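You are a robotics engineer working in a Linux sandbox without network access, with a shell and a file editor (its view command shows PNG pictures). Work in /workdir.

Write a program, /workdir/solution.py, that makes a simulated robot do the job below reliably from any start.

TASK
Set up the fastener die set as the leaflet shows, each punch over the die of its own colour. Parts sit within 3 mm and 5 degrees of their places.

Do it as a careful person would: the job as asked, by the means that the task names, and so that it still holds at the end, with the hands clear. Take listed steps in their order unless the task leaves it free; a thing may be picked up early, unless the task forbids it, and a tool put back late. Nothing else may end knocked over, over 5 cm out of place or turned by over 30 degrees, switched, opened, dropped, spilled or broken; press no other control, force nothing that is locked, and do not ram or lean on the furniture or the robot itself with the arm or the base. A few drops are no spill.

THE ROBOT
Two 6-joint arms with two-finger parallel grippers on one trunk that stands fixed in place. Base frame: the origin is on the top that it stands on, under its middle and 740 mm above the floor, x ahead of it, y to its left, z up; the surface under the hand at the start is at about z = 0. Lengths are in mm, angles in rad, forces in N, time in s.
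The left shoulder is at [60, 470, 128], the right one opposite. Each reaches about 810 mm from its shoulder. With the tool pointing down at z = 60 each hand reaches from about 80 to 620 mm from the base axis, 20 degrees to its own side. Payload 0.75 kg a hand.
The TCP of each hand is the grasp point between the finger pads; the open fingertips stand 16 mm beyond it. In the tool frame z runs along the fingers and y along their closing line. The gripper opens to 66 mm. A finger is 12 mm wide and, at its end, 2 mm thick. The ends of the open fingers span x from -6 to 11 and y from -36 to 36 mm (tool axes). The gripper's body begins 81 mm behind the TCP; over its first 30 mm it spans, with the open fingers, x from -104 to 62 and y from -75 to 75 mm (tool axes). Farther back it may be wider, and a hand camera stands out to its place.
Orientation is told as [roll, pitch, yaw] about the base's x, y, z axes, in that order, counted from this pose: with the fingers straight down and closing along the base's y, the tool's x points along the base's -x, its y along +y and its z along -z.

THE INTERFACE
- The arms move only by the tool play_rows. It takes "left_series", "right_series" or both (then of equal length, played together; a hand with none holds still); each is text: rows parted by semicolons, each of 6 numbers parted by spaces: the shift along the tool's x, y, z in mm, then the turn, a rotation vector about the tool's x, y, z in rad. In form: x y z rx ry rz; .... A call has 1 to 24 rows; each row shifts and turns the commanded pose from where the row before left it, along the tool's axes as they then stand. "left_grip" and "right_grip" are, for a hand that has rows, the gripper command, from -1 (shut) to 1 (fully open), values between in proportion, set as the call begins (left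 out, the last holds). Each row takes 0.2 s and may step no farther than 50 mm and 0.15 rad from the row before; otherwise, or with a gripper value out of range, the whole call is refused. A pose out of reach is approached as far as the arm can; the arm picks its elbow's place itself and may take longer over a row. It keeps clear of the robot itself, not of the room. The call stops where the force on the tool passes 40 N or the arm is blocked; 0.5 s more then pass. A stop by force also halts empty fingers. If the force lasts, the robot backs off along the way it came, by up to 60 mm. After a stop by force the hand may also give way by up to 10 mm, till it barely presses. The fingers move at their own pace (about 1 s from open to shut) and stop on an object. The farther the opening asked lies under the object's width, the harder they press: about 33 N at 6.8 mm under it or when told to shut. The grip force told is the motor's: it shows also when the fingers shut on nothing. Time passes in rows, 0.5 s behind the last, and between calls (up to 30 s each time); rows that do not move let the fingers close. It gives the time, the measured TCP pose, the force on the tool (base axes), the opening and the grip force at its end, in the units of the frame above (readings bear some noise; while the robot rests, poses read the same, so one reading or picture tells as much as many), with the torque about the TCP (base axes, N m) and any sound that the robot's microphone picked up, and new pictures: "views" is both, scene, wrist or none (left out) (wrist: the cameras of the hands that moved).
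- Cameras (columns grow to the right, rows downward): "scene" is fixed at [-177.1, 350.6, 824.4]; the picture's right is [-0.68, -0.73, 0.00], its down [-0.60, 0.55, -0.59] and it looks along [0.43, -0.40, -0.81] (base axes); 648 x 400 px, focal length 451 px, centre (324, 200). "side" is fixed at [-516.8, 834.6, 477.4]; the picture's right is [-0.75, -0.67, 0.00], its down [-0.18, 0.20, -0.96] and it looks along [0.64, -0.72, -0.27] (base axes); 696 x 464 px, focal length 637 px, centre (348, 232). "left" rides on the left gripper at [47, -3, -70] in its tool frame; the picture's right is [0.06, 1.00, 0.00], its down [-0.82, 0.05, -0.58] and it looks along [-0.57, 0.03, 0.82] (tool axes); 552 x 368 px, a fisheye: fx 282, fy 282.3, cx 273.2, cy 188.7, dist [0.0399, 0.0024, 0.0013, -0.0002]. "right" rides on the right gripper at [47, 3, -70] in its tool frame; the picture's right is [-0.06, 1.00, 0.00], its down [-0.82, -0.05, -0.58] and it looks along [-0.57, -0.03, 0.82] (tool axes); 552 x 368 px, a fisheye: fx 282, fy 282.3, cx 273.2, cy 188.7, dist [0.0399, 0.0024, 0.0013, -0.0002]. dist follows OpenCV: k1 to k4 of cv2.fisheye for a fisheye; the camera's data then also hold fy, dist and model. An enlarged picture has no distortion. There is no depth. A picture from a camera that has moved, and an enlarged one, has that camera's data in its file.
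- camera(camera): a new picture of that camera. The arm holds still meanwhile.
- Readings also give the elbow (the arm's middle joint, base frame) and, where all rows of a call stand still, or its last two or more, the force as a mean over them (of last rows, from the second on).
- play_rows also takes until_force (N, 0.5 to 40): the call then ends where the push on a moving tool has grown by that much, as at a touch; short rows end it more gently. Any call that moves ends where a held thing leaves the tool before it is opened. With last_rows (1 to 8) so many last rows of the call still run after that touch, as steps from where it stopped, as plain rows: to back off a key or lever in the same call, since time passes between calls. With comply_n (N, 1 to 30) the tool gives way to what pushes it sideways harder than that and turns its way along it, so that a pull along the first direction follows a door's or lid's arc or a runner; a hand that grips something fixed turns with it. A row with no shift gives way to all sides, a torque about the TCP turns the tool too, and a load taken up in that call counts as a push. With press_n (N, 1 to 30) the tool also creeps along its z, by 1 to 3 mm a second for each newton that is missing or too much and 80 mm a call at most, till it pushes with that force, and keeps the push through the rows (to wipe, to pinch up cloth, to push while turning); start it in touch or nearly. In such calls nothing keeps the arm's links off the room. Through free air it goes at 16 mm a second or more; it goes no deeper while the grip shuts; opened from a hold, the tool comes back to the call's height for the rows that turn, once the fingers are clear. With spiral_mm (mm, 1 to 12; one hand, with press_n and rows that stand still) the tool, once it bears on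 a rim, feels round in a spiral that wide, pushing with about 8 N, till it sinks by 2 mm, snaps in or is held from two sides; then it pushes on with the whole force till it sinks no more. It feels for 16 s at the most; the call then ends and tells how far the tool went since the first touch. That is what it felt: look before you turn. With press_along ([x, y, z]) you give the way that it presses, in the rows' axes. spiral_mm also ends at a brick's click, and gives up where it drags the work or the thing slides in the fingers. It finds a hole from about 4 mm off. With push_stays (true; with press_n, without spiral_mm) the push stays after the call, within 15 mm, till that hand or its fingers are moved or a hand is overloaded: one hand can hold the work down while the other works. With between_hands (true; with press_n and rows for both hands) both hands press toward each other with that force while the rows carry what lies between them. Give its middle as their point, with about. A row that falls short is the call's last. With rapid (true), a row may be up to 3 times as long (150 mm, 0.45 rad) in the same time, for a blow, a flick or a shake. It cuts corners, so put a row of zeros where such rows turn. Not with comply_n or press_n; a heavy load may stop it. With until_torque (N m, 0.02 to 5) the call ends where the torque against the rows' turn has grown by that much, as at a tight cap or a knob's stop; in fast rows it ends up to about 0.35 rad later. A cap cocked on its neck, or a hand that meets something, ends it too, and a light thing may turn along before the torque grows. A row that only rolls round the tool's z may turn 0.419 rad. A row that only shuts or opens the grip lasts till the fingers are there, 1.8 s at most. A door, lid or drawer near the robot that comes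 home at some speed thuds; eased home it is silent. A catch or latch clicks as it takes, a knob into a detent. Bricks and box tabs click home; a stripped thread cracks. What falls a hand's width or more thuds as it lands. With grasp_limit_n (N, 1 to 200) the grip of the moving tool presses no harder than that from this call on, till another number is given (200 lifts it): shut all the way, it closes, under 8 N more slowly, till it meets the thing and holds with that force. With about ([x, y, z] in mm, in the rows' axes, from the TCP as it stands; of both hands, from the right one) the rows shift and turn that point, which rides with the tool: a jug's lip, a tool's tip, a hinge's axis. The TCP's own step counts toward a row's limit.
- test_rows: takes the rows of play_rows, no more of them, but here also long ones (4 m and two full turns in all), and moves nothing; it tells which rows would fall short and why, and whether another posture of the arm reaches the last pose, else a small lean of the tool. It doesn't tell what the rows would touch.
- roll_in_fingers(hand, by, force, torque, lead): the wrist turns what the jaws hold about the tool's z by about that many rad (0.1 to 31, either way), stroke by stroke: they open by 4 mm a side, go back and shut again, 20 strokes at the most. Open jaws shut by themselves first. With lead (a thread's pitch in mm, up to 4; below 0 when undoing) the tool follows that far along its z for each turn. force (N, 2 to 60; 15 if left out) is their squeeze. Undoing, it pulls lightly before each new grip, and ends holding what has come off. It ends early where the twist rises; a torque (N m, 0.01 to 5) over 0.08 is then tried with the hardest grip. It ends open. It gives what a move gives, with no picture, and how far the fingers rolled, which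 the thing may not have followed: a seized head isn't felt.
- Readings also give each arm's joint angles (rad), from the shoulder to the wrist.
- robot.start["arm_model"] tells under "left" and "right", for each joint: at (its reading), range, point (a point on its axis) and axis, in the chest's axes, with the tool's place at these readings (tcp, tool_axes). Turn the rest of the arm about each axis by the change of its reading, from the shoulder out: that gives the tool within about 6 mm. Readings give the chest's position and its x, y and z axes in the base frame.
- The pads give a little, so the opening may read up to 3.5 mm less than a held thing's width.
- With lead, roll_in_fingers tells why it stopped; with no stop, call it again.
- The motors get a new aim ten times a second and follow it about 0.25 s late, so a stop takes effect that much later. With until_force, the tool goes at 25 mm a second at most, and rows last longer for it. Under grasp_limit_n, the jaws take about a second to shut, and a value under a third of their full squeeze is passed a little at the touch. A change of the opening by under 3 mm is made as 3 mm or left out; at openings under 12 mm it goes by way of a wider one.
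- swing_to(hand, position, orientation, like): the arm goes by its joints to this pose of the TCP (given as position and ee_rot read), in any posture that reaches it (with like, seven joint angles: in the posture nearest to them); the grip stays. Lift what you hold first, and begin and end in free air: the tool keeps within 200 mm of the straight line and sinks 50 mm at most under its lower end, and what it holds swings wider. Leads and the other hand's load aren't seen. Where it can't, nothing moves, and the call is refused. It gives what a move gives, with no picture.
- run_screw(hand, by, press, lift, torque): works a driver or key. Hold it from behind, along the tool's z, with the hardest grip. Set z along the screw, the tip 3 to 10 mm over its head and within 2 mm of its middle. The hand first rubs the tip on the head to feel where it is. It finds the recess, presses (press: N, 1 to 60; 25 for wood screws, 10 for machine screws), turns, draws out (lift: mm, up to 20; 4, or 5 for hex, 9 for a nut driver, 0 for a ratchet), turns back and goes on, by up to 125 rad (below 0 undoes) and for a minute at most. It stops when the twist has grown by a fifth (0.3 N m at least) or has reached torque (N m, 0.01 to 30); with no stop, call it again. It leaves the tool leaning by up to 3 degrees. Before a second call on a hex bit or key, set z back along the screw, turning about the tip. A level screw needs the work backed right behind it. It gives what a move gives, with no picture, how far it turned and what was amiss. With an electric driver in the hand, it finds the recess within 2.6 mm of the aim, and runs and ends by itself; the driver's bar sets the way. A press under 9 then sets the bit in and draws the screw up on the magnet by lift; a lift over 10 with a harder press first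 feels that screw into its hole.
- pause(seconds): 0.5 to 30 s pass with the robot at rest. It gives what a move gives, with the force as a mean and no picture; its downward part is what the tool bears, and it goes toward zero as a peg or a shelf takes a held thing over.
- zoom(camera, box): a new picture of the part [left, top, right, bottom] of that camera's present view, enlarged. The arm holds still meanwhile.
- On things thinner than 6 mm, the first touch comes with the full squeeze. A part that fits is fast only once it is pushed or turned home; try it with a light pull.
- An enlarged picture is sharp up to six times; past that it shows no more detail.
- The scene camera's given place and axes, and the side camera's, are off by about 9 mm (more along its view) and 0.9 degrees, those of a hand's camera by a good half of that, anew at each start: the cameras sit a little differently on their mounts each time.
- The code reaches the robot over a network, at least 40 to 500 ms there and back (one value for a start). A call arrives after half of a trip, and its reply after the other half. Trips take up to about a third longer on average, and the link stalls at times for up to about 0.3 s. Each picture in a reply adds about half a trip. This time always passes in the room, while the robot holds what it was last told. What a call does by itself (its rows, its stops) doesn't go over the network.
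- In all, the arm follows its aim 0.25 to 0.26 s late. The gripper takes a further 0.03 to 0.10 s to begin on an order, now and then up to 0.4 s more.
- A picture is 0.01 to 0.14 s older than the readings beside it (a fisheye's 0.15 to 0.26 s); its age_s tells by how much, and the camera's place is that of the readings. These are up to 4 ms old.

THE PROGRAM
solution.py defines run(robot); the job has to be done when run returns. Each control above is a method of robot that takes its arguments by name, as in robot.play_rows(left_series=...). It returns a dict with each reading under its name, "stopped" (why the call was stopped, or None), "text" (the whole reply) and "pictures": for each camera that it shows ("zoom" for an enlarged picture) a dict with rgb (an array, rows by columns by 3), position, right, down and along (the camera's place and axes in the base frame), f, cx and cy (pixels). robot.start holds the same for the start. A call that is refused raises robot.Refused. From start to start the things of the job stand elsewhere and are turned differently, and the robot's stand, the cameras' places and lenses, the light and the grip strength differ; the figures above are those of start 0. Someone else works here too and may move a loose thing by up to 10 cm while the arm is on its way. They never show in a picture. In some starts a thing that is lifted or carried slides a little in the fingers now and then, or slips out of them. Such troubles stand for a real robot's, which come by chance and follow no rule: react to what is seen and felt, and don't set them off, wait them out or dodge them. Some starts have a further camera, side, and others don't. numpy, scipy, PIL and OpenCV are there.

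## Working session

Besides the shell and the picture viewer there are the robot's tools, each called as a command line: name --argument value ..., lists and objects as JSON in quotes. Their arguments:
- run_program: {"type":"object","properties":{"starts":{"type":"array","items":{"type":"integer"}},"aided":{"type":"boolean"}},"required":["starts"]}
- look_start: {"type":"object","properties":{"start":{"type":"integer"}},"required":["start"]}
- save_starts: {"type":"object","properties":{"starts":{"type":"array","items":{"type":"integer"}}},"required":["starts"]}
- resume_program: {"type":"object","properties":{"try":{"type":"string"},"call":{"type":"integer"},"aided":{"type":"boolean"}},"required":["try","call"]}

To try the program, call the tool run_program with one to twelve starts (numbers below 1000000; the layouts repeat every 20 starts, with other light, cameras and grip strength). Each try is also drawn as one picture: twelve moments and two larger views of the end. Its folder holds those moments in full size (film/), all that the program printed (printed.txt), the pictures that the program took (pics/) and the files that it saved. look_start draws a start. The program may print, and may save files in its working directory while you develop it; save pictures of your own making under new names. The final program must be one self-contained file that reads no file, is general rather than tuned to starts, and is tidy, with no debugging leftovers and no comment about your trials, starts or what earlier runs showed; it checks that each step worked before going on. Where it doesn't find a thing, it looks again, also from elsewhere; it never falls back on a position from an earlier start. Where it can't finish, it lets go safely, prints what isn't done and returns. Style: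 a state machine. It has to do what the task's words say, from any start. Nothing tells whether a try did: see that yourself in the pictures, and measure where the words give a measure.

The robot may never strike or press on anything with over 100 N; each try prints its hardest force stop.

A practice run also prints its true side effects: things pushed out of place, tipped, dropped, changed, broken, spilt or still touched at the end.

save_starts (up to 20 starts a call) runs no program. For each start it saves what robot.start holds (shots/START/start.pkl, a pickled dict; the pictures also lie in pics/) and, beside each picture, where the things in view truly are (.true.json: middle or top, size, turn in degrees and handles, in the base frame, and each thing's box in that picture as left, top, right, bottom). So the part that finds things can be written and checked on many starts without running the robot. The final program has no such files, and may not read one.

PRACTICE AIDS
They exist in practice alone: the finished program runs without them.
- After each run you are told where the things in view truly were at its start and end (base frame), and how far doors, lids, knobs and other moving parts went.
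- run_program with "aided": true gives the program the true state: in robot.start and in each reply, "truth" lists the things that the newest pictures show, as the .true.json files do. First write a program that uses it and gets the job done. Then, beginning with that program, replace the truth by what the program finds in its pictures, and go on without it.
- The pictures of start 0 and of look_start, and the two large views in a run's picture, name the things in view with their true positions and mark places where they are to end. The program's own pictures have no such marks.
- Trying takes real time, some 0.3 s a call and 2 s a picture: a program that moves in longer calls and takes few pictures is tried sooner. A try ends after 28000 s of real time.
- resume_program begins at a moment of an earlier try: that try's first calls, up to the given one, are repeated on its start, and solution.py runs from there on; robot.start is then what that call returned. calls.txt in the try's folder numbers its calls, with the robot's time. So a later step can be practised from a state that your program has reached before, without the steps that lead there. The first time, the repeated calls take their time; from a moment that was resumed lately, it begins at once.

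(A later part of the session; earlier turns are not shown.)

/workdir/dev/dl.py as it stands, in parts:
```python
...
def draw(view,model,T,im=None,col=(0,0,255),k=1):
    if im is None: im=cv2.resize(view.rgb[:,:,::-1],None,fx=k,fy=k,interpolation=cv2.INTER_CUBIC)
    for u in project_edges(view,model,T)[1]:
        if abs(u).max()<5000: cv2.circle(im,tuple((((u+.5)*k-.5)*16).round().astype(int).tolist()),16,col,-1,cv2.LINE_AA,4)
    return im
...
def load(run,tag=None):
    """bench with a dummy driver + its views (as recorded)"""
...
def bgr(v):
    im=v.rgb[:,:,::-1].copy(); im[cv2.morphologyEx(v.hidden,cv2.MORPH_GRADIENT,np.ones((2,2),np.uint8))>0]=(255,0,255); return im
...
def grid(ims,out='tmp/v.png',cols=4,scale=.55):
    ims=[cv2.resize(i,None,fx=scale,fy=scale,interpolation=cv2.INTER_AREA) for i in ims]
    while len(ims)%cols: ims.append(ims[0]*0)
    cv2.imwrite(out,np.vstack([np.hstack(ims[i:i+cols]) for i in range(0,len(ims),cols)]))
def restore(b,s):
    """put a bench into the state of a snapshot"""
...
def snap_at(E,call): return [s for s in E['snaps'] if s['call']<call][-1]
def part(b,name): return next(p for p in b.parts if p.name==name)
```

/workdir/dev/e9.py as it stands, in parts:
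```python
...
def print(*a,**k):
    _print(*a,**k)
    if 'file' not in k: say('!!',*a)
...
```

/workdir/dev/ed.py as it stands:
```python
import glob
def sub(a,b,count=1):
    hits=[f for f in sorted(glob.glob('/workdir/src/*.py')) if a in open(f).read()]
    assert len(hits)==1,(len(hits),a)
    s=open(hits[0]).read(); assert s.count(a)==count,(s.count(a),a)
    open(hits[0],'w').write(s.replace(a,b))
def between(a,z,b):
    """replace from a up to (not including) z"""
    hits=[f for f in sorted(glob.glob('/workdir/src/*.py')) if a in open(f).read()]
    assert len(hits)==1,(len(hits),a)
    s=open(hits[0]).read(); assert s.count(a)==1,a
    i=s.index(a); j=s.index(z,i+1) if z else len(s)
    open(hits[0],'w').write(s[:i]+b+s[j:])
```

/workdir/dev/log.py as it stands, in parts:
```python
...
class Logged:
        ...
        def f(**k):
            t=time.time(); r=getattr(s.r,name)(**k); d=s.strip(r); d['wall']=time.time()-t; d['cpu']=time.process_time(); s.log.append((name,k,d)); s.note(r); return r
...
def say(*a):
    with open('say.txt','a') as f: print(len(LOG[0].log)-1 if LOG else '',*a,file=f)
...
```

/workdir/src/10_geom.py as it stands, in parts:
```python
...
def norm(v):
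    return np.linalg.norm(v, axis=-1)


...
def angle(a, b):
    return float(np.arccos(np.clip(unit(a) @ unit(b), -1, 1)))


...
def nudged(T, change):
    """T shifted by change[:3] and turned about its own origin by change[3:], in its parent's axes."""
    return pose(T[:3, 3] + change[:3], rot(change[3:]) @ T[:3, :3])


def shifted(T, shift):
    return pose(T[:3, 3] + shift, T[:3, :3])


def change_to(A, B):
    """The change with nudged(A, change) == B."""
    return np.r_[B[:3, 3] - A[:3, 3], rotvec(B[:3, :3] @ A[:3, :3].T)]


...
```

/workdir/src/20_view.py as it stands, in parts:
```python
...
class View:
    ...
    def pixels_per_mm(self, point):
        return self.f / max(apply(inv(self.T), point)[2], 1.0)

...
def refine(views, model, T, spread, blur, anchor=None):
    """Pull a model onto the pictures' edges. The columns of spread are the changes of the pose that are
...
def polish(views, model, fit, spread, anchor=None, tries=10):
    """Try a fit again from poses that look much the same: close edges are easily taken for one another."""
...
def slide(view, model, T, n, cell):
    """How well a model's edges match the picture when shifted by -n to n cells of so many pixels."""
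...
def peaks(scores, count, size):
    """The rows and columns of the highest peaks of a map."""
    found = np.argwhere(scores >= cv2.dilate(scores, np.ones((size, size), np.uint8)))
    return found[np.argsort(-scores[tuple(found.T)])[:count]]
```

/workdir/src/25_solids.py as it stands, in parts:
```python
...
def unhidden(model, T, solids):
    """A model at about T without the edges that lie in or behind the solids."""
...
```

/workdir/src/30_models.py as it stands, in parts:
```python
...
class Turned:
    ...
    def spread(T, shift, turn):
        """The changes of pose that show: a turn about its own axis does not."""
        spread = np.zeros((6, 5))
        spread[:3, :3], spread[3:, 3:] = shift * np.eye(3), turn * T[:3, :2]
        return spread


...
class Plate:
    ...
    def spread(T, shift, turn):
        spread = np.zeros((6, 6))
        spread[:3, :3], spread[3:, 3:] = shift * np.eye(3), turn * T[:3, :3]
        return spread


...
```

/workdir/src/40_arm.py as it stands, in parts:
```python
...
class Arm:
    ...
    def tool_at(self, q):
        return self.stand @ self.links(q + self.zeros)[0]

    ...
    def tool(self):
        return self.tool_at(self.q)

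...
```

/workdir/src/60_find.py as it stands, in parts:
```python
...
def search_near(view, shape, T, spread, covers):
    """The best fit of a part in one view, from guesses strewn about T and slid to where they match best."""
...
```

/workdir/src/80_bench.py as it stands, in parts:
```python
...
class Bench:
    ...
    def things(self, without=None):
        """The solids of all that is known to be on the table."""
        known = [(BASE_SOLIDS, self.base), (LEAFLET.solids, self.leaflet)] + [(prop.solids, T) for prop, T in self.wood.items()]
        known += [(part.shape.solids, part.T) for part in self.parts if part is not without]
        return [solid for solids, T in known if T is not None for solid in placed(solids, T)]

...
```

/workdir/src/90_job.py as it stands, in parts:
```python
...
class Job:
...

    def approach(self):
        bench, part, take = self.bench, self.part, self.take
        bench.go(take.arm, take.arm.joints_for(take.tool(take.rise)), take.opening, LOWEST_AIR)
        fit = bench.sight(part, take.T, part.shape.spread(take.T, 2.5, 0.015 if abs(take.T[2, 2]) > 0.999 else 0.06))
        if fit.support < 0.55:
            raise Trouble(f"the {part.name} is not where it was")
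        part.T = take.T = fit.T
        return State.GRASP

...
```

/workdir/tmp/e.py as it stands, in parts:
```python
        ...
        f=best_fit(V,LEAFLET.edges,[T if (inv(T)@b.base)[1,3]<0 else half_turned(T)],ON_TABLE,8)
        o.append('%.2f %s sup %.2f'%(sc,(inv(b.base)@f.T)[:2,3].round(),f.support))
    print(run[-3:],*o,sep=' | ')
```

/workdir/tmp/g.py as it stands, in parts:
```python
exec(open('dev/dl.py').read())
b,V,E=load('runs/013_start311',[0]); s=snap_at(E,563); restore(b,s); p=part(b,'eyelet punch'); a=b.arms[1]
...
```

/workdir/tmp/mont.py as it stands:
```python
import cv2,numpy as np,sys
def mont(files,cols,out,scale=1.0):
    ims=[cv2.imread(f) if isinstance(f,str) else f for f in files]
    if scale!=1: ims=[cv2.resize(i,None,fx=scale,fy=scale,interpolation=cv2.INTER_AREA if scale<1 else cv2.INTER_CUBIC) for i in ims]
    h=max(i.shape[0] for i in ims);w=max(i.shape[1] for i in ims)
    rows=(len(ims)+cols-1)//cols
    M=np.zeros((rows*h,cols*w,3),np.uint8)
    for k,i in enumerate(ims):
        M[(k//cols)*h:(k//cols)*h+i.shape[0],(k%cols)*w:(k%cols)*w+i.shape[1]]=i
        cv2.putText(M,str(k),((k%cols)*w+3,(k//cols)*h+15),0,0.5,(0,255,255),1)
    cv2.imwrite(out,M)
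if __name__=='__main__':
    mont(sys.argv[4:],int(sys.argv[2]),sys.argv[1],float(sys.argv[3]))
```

```bash
cd /workdir && cat > tmp/s.py <<'EOF'
exec(open('dev/dl.py').read())
import re
cv2.setNumThreads(1)
rng=np.random.default_rng(0); res={}
for run in sys.argv[1:]:
    run='runs/'+run
    S=[(int(m[2]),m[1],float(m[3]),np.array(m[4].split(),float)) for m in re.finditer(r'sight (\w+ \w+) v(\d+) sup (\S+) seen \S+ \[(.*)\]',open(run+'/say.txt').read())]
    b,V,E=load(run,[s[0] for s in S])
    for v,(i,name,sup,ch) in zip(V,S):
        s=snap_at(E,v.meta['call']); restore(b,s); p=part(b,name)
        if v.tag=='release' or sup<.45: continue
        hand=v.tag!='approach'; tool=v.arm.tool_at(v.q)
        if v.tag=='carry' and S[[x[0] for x in S].index(i)-1][0]==i-1 and V[[x[0] for x in S].index(i)-1].tag=='carry': continue
        T=tool@s['held'] if hand else p.T
        old=nudged(T,ch/[1,1,1,57.3,57.3,57.3])
        sp=(lambda a,t:np.kron(np.eye(2),tool[:3,:3])*[a,.8,a,.015,t,.015]) if hand else (lambda a,t:p.shape.spread(T,a,t))
        out=[]
        for k,(a,t) in enumerate(((1.2,.04),(5,.25),(8,.7)) if hand else ((1.5,.015 if abs(T[2,2])>.999 else .06),(5,.15))):
            T0=T if k==0 else nudged(old,sp(a,t)@rng.uniform(-1.2,1.2,sp(a,t).shape[1]))
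            t0=time.time(); f=search_near(v,p.shape,T0,sp(a,t),b.things(p)); dt=time.time()-t0
            e=(norm(f.T[:3,3]-old[:3,3]),57.3*angle(f.T[:3,2],old[:3,2]),f.support-sup,dt)
            res.setdefault((hand,k),[]).append(e)
            if e[0]>1.2 or e[1]>3: print(run[-3:],i,name,v.tag,k,'sup %.2f'%sup,np.array(e))
for k,e in res.items(): print(k,len(e),np.median(e,0),np.mean(e,0))
EOF
(python tmp/s.py 013_start300 013_start302 > tmp/o1 &  python tmp/s.py 013_start315 013_start311 > tmp/o2; wait); cat tmp/o1 tmp/o2
```

```text
300 96 snap die carry 1 sup 0.83 [ 2.81  4.9  -0.25  0.23]
300 96 snap die carry 2 sup 0.83 [12.57 25.94 -0.42  0.34]
300 99 snap die insert 1 sup 0.85 [ 2.96  5.12 -0.24  0.28]
300 99 snap die insert 2 sup 0.85 [ 5.1   9.91 -0.34  0.36]
300 100 snap die carry 2 sup 0.88 [  6.88 166.2   -0.32   0.38]
300 103 snap die insert 1 sup 0.84 [ 6.72 17.69 -0.35  0.26]
300 103 snap die insert 2 sup 0.84 [ 8.92 23.75 -0.39  0.36]
300 107 snap die insert 1 sup 0.81 [ 2.95  5.16 -0.19  0.28]
300 107 snap die insert 2 sup 0.81 [ 3.55 18.94 -0.31  0.39]
300 110 eyelet die carry 2 sup 0.86 [17.41 39.12 -0.42  0.36]
300 113 eyelet die insert 1 sup 0.85 [ 2.63  9.33 -0.35  0.3 ]
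300 113 eyelet die insert 2 sup 0.85 [13.34 17.17 -0.4   0.41]
302 83 snap die carry 1 sup 0.89 [ 3.68  4.77 -0.31  0.24]
302 86 snap die insert 1 sup 0.90 [ 3.18  4.66 -0.3   0.3 ]
302 86 snap die insert 2 sup 0.90 [18.55 53.79 -0.4   0.42]
302 92 eyelet die insert 1 sup 0.93 [ 1.42 10.85 -0.35  0.3 ]
302 92 eyelet die insert 2 sup 0.93 [ 3.4   4.9  -0.22  0.41]
302 127 eyelet punch approach 1 sup 0.65 [ 2.12  0.33 -0.02  0.29]
302 128 eyelet punch carry 0 sup 0.65 [2.66 4.13 0.03 0.17]
302 153 eyelet punch approach 1 sup 0.52 [1.92 3.44 0.06 0.25]
302 178 eyelet punch insert 1 sup 0.56 [9.64 9.05 0.01 0.33]
302 178 eyelet punch insert 2 sup 0.56 [ 8.4   3.51 -0.05  0.41]
302 179 eyelet punch insert 0 sup 0.54 [ 3.27 17.61 -0.06  0.12]
302 179 eyelet punch insert 1 sup 0.54 [ 6.48 16.43 -0.54  0.25]
302 179 eyelet punch insert 2 sup 0.54 [ 2.52 12.2  -0.2   0.43]
302 180 eyelet punch insert 0 sup 0.58 [ 2.16 25.38 -0.14  0.13]
302 180 eyelet punch insert 1 sup 0.58 [ 3.27  4.87 -0.1   0.32]
302 180 eyelet punch insert 2 sup 0.58 [ 5.73 35.98  0.01  0.43]
(False, 0) 20 [ 0.06  0.06 -0.01  0.18] [ 0.08  0.07 -0.01  0.18]
(False, 1) 20 [ 0.07  0.07 -0.01  0.29] [ 0.26  0.24 -0.    0.3 ]
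(True, 0) 43 [ 0.38  0.1  -0.    0.17] [ 0.54  1.21 -0.01  0.17]
(True, 1) 43 [ 0.47  0.19 -0.    0.26] [ 1.36  2.31 -0.07  0.27]
(True, 2) 43 [ 0.46  0.26 -0.01  0.38] [ 2.76  9.72 -0.08  0.38]
315 113 eyelet punch carry 2 sup 0.92 [ 4.95  4.66 -0.38  0.41]
315 117 snap die carry 1 sup 0.84 [ 3.77  4.9  -0.2   0.26]
315 117 snap die carry 2 sup 0.84 [ 3.73  4.86 -0.19  0.32]
315 120 snap die insert 1 sup 0.85 [ 5.45  9.34 -0.35  0.29]
315 120 snap die insert 2 sup 0.85 [ 3.74  5.59 -0.28  0.4 ]
315 126 eyelet die insert 1 sup 0.90 [ 5.89  8.35 -0.27  0.27]
315 126 eyelet die insert 2 sup 0.90 [ 8.14 14.68 -0.32  0.41]
315 175 snap punch carry 2 sup 0.58 [4.83 1.21 0.05 0.36]
315 188 snap punch insert 1 sup 0.62 [6.07 0.21 0.07 0.29]
315 190 snap punch insert 1 sup 0.65 [6.98 0.27 0.05 0.27]
315 190 snap punch insert 2 sup 0.65 [7.24 0.27 0.16 0.37]
315 191 snap punch carry 1 sup 0.64 [5.85 0.4  0.1  0.26]
315 191 snap punch carry 2 sup 0.64 [5.87 0.3  0.1  0.37]
315 198 snap punch insert 2 sup 0.62 [6.32 0.32 0.16 0.4 ]
315 199 snap punch insert 2 sup 0.65 [6.86 0.28 0.07 0.43]
315 200 snap punch insert 1 sup 0.65 [6.99 0.47 0.02 0.26]
315 200 snap punch insert 2 sup 0.65 [7.59 0.28 0.14 0.37]
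315 201 snap punch carry 1 sup 0.63 [6.29 0.37 0.08 0.25]
315 201 snap punch carry 2 sup 0.63 [6.35 0.32 0.09 0.39]
315 208 snap punch insert 2 sup 0.64 [6.17 0.34 0.13 0.35]
315 210 snap punch insert 0 sup 0.58 [5.54 0.54 0.12 0.17]
315 210 snap punch insert 2 sup 0.58 [1.42 0.52 0.09 0.37]
315 218 snap punch insert 1 sup 0.62 [5.34 0.99 0.03 0.3 ]
315 219 snap punch insert 0 sup 0.66 [4.41 0.89 0.02 0.17]
315 219 snap punch insert 2 sup 0.66 [4.53 0.92 0.01 0.35]
315 220 snap punch insert 0 sup 0.64 [5.07 0.96 0.04 0.17]
315 221 snap punch carry 1 sup 0.56 [5.3  1.3  0.09 0.27]
315 221 snap punch carry 2 sup 0.56 [5.89 1.1  0.11 0.42]
315 284 snap punch approach 0 sup 0.51 [1.23 1.58 0.06 0.19]
315 284 snap punch approach 1 sup 0.51 [1.42 1.76 0.04 0.25]
315 303 snap punch approach 0 sup 0.56 [0.71 3.7  0.03 0.18]
315 303 snap punch approach 1 sup 0.56 [0.85 3.49 0.03 0.26]
315 313 snap punch insert 2 sup 0.66 [2.52 3.85 0.15 0.34]
315 315 eyelet punch approach 1 sup 0.84 [ 3.69  7.84 -0.31  0.31]
315 316 eyelet punch carry 1 sup 0.93 [ 4.65  4.84 -0.38  0.34]
315 321 rivet punch approach 1 sup 0.91 [ 2.93  5.94 -0.26  0.28]
311 83 snap die carry 2 sup 0.87 [21.17 32.32 -0.46  0.4 ]
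311 86 snap die insert 1 sup 0.87 [ 8.78 10.07 -0.34  0.32]
311 86 snap die insert 2 sup 0.87 [12.13 13.04 -0.39  0.38]
311 92 eyelet die insert 2 sup 0.89 [ 3.05  4.56 -0.28  0.39]
(False, 0) 23 [0.06 0.07 0.   0.19] [0.18 0.32 0.01 0.19]
(False, 1) 23 [0.07 0.08 0.   0.3 ] [ 0.52  1.03 -0.01  0.29]
(True, 0) 64 [0.4  0.13 0.   0.17] [0.61 0.18 0.01 0.17]
(True, 1) 64 [0.45 0.23 0.01 0.26] [ 1.46  0.93 -0.01  0.27]
(True, 2) 64 [0.49 0.24 0.01 0.37] [ 2.21  1.62 -0.01  0.37]
```

```bash
cd /workdir && cat > tmp/e1.py <<'EOF'
exec(open('dev/ed.py').read())
between('''def search_near(''','''def search_plate''','''def search_near(view, shape, T, spread, covers):
    """The best fit of a part in one view, from guesses strewn about T and slid to where they match best."""
    cell, n = max(2, round(view.pixels_per_mm(T[:3, 3]))), int(norm(spread.T).max())
    guesses = []
    for noise in np.random.default_rng(0).normal(size=(40 * n, spread.shape[1])):
        guess = nudged(T, spread @ noise)
        scores = slide(view, shape.edges, guess, 2 * n, cell)
        i, j = peaks(scores, 1, 3)[0]
        shift = view.T[:3, :2] @ [j - 2 * n, i - 2 * n] * cell / view.pixels_per_mm(guess[:3, 3])
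        guesses.append((scores[i, j], shifted(guess, shift)))
    guesses.sort(key=lambda guess: -guess[0])
    model = unhidden(shape.edges, T, covers)
    fits = [refine([view], model, guess, spread, 1.5, T) for _, guess in [(1, T)] + guesses[:10 + 2 * n]]
    fits.sort(key=lambda fit: -fit.score)
    if n > 2:
        return max((search_near(view, shape, fit.T, spread / 2.2, covers) for fit in fits[:2]), key=lambda fit: fit.score)
    return polish([view], model, fits[0], spread, T)


''')
EOF
python tmp/e1.py; (python tmp/s.py 013_start300 013_start302 > tmp/o1 &  python tmp/s.py 013_start315 013_start311 > tmp/o2; wait); cat tmp/o1 tmp/o2 | grep -v "315.*snap punch"
```

```text
300 96 snap die carry 2 sup 0.83 [20.47 36.09 -0.37  1.45]
300 99 snap die insert 2 sup 0.85 [ 3.1   5.21 -0.25  1.61]
300 103 snap die insert 1 sup 0.84 [ 7.36 17.65 -0.4   0.67]
300 103 snap die insert 2 sup 0.84 [19.62 35.93 -0.38  1.49]
300 107 snap die insert 1 sup 0.81 [ 5.15  9.83 -0.33  0.73]
300 107 snap die insert 2 sup 0.81 [ 3.47 18.96 -0.31  1.45]
300 110 eyelet die carry 2 sup 0.86 [38.2  34.85 -0.42  1.34]
300 113 eyelet die insert 1 sup 0.85 [ 4.48  4.48 -0.21  0.78]
300 113 eyelet die insert 2 sup 0.85 [ 2.83  4.82 -0.23  1.64]
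302 86 snap die insert 1 sup 0.90 [ 2.6   8.31 -0.27  0.73]
302 86 snap die insert 2 sup 0.90 [20.58 63.73 -0.4   1.44]
302 89 eyelet die carry 2 sup 0.93 [ 2.96  4.55 -0.29  1.38]
302 92 eyelet die insert 1 sup 0.93 [ 1.43 10.94 -0.35  0.73]
302 92 eyelet die insert 2 sup 0.93 [ 2.08 15.29 -0.36  1.68]
302 127 eyelet punch approach 1 sup 0.65 [ 1.26  1.24 -0.04  0.74]
302 128 eyelet punch carry 0 sup 0.65 [2.67 4.13 0.03 0.2 ]
302 178 eyelet punch insert 1 sup 0.56 [ 9.81 11.29 -0.03  0.76]
302 178 eyelet punch insert 2 sup 0.56 [8.37 4.41 0.02 1.73]
302 179 eyelet punch insert 0 sup 0.54 [ 3.27 17.61 -0.06  0.15]
302 179 eyelet punch insert 1 sup 0.54 [ 5.65  1.31 -0.19  0.78]
302 179 eyelet punch insert 2 sup 0.54 [34.65 42.65 -0.2   1.63]
302 180 eyelet punch insert 0 sup 0.58 [ 2.09 25.7  -0.13  0.17]
302 180 eyelet punch insert 1 sup 0.58 [ 3.86  1.15 -0.09  0.76]
302 180 eyelet punch insert 2 sup 0.58 [ 6.52 40.48 -0.06  1.54]
302 182 rivet punch approach 1 sup 0.84 [ 3.    7.32 -0.2   0.96]
302 186 rivet punch insert 1 sup 0.91 [ 3.27 14.88 -0.38  0.7 ]
(False, 0) 20 [ 0.06  0.06 -0.01  0.2 ] [ 0.08  0.07 -0.01  0.2 ]
(False, 1) 20 [ 0.07  0.06 -0.01  0.74] [ 0.28  0.49 -0.02  0.76]
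(True, 0) 43 [ 0.38  0.09 -0.    0.18] [ 0.54  1.21 -0.01  0.19]
(True, 1) 43 [ 0.44  0.14 -0.    0.67] [ 1.33  2.01 -0.05  0.68]
(True, 2) 43 [ 0.46  0.24 -0.    1.45] [ 4.07  7.29 -0.07  1.48]
315 113 eyelet punch carry 2 sup 0.92 [ 7.61 33.11 -0.3   1.49]
315 117 snap die carry 1 sup 0.84 [ 3.79  4.91 -0.2   0.7 ]
315 117 snap die carry 2 sup 0.84 [ 3.73  4.87 -0.19  1.46]
315 120 snap die insert 1 sup 0.85 [ 3.66  5.3  -0.3   0.7 ]
315 120 snap die insert 2 sup 0.85 [ 3.92  5.92 -0.29  1.63]
315 126 eyelet die insert 1 sup 0.90 [ 3.84  4.52 -0.24  0.68]
315 126 eyelet die insert 2 sup 0.90 [ 5.9   8.53 -0.28  1.64]
315 315 eyelet punch approach 1 sup 0.84 [ 3.93  9.26 -0.3   0.77]
315 316 eyelet punch carry 1 sup 0.93 [ 3.05  3.19 -0.3   0.73]
311 83 snap die carry 2 sup 0.87 [20.93 32.13 -0.44  1.6 ]
311 86 snap die insert 1 sup 0.87 [ 5.33  9.53 -0.32  0.84]
311 92 eyelet die insert 2 sup 0.89 [14.43 20.04 -0.44  1.63]
311 136 punch plate carry 1 sup 0.68 [0.43 3.08 0.19 0.6 ]
311 136 punch plate carry 2 sup 0.68 [0.45 3.24 0.2  1.28]
(False, 0) 23 [ 0.05  0.06 -0.    0.2 ] [0.18 0.31 0.01 0.21]
(False, 1) 23 [0.07 0.08 0.   0.76] [ 0.35  0.74 -0.    0.75]
(True, 0) 64 [0.4  0.13 0.   0.19] [0.61 0.18 0.01 0.19]
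(True, 1) 64 [0.43 0.19 0.01 0.67] [ 1.34  0.76 -0.    0.68]
(True, 2) 64 [0.49 0.24 0.01 1.42] [ 2.52  1.98 -0.01  1.45]
```

```bash
cd /workdir && cat > tmp/s2.py <<'EOF'
exec(open('dev/dl.py').read())
ims=[]; rng=np.random.default_rng(3)
for run,i in (('013_start315',117),('013_start315',126),('013_start300',107),('013_start315',316)):
    b,V,E=load('runs/'+run,[i]); v=V[0]; s=snap_at(E,v.meta['call']); restore(b,s); p=part(b,s['part']); tool=v.arm.tool_at(v.q); T=tool@s['held']
    sp=lambda a,t:np.kron(np.eye(2),tool[:3,:3])*[a,.8,a,.015,t,.015]
    g=search_near(v,p.shape,T,sp(1.2,.04),b.things(p))
    cell=round(v.pixels_per_mm(T[:3,3])); print(cell,'true',g.support,g.seen,slide(v,p.shape.edges,g.T,1,cell).max())
    ims.append(draw(v,p.shape.edges,g.T,bgr(v)))
    for k in range(9):
        f=search_near(v,p.shape,nudged(g.T,sp(5,.25)@rng.uniform(-1.2,1.2,6)),sp(5,.25),b.things(p))
        if f.support<g.support-.1: break
    print(k,f.support,f.seen,slide(v,p.shape.edges,f.T,1,cell).max(),np.kron(np.eye(2),tool[:3,:3]).T@change_to(g.T,f.T)*[1,1,1,57,57,57])
    print([round(refine([v],p.shape.edges,g.T,sp(5,.25),bl).support,2) for bl in (.5,.8,1.2,1.5,2.5)])
    ims.append(draw(v,p.shape.edges,f.T,bgr(v)))
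grid(ims,scale=.62)
EOF
python tmp/s2.py
```

```text
11 true 0.8369608697020957 0.6515151515151515 0.30123267
0 0.4611357087887412 0.8870967741935484 0.34050843 [-10.01   0.86   7.89   0.83 -25.01   0.05]
[0.83, 0.84, 0.84, 0.65, 0.66]
11 true 0.8993853831439997 0.6461538461538462 0.35041782
0 0.6502120987939023 0.6615384615384615 0.3454824 [-1.5   0.1   2.59 -0.35  4.5   0.07]
[0.9, 0.89, 0.89, 0.65, 0.48]
11 true 0.8157205597427639 0.6212121212121212 0.27733204
0 0.48241404865416204 0.7265625 0.27874896 [-0.87  0.02  7.82  0.6  16.44  0.18]
[0.81, 0.81, 0.81, 0.61, 0.46]
11 true 0.9367317311886153 0.5959595959595959 0.29306054
8 0.9335030379731092 0.5959595959595959 0.2929689 [-0.01  0.01  0.03 -0.04  0.02  0.97]
[0.93, 0.93, 0.93, 0.94, 0.62]
```

View /workdir/tmp/v.png

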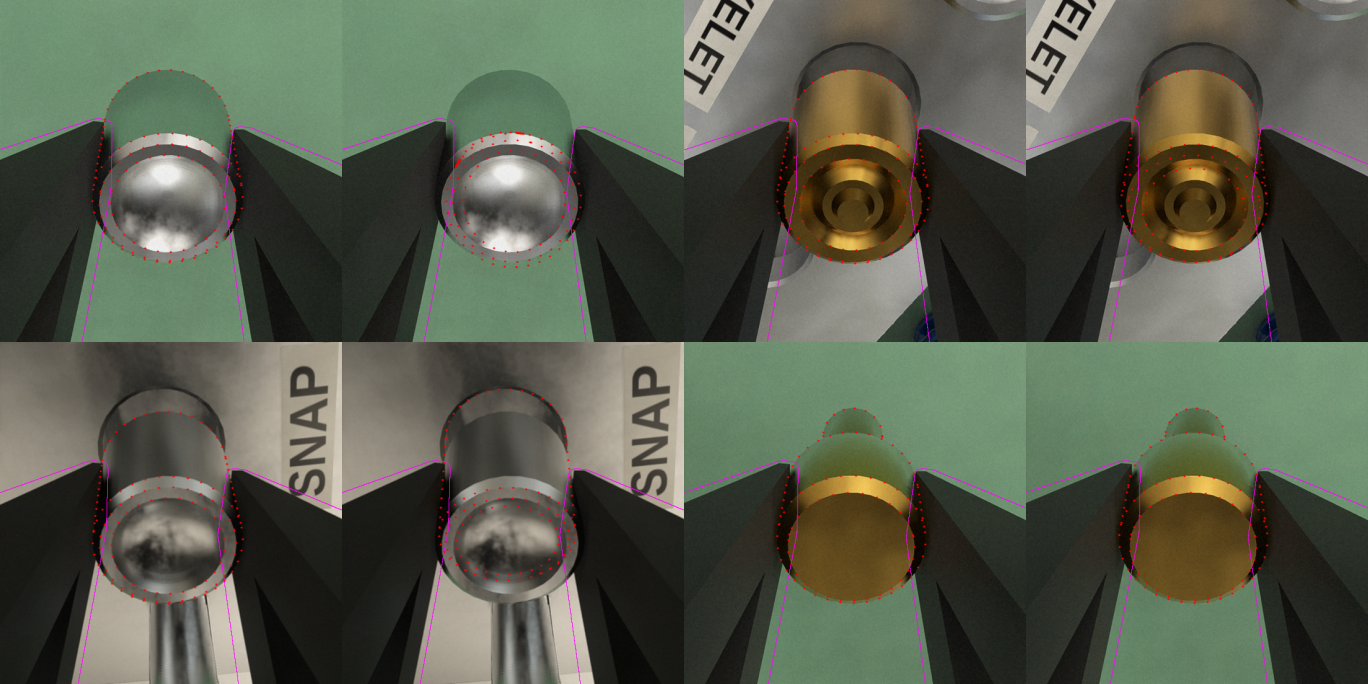

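```bash
cd /workdir && cat > tmp/e1.py <<'EOF'
exec(open('dev/ed.py').read())
between('''def search_near(''','''def search_plate''','''def search_near(view, shape, T, spread, covers):
    """The best fit of a part in one view, from guesses strewn about T and slid to where they match best."""
    scale, reach = view.pixels_per_mm(T[:3, 3]), int(norm(spread.T).max())
    cell = max(2, round(0.35 * scale))
    n, guesses = int(1.5 * reach * scale / cell) + 1, []
    for noise in np.random.default_rng(0).normal(size=(50 * reach, spread.shape[1])):
        guess = nudged(T, spread @ noise)
        scores = slide(view, shape.edges, guess, n, cell)
        i, j = peaks(scores, 1, 3)[0]
        guesses.append((scores[i, j], shifted(guess, view.T[:3, :2] @ [j - n, i - n] * cell / scale)))
    guesses.sort(key=lambda guess: -guess[0])
    model = unhidden(shape.edges, T, covers)
    fits = [refine([view], model, guess, spread, blur, T) for _, guess in [(1, T)] + guesses[:6 + 2 * reach] for blur in (0.7, 1.4)]
    return polish([view], model, max(fits, key=lambda fit: fit.score), spread, T)


''')
EOF
python tmp/e1.py; (python tmp/s.py 013_start300 013_start302 > tmp/o1 &  python tmp/s.py 013_start315 013_start311 > tmp/o2; wait); cat tmp/o1 tmp/o2 | grep -v "315.*snap punch"
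```

```text
300 107 snap die insert 2 sup 0.81 [ 2.96  5.22 -0.2   0.8 ]
300 110 eyelet die carry 2 sup 0.86 [ 2.67  4.8  -0.27  0.75]
300 113 eyelet die insert 2 sup 0.85 [ 2.84  4.85 -0.22  0.81]
302 86 snap die insert 2 sup 0.90 [ 17.51 114.17  -0.37   0.73]
302 128 eyelet punch carry 0 sup 0.65 [2.66 4.13 0.03 0.18]
302 153 eyelet punch approach 1 sup 0.52 [1.9  3.31 0.06 0.4 ]
302 178 eyelet punch insert 1 sup 0.56 [8.49 5.21 0.01 0.45]
302 178 eyelet punch insert 2 sup 0.56 [ 8.67 12.64 -0.07  0.77]
302 179 eyelet punch insert 0 sup 0.54 [ 2.89 17.07 -0.05  0.14]
302 179 eyelet punch insert 1 sup 0.54 [ 6.04  3.73 -0.05  0.51]
302 179 eyelet punch insert 2 sup 0.54 [9.89 3.65 0.03 0.88]
302 180 eyelet punch insert 0 sup 0.58 [ 2.08 25.81 -0.12  0.15]
302 180 eyelet punch insert 1 sup 0.58 [ 4.99 14.64 -0.04  0.53]
302 180 eyelet punch insert 2 sup 0.58 [ 8.54 14.16  0.02  0.76]
(False, 0) 20 [ 0.06  0.06 -0.01  0.21] [ 0.07  0.07 -0.01  0.21]
(False, 1) 20 [ 0.06  0.05 -0.    0.49] [ 0.16  0.22 -0.    0.49]
(True, 0) 43 [ 0.41  0.09 -0.    0.2 ] [ 0.54  1.2  -0.01  0.2 ]
(True, 1) 43 [0.38 0.11 0.   0.45] [ 0.81  0.72 -0.    0.45]
(True, 2) 43 [ 0.44  0.16 -0.    0.72] [ 1.57  3.87 -0.03  0.72]
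311 83 snap die carry 2 sup 0.87 [18.13 20.11 -0.37  0.67]
(False, 0) 23 [0.05 0.06 0.   0.21] [0.15 0.14 0.01 0.22]
(False, 1) 23 [0.07 0.09 0.   0.49] [0.18 0.17 0.01 0.49]
(True, 0) 64 [0.4  0.13 0.   0.2 ] [0.62 0.19 0.01 0.2 ]
(True, 1) 64 [0.43 0.18 0.01 0.43] [1.4  0.33 0.02 0.44]
(True, 2) 64 [0.47 0.19 0.01 0.69] [1.83 0.72 0.03 0.69]
```

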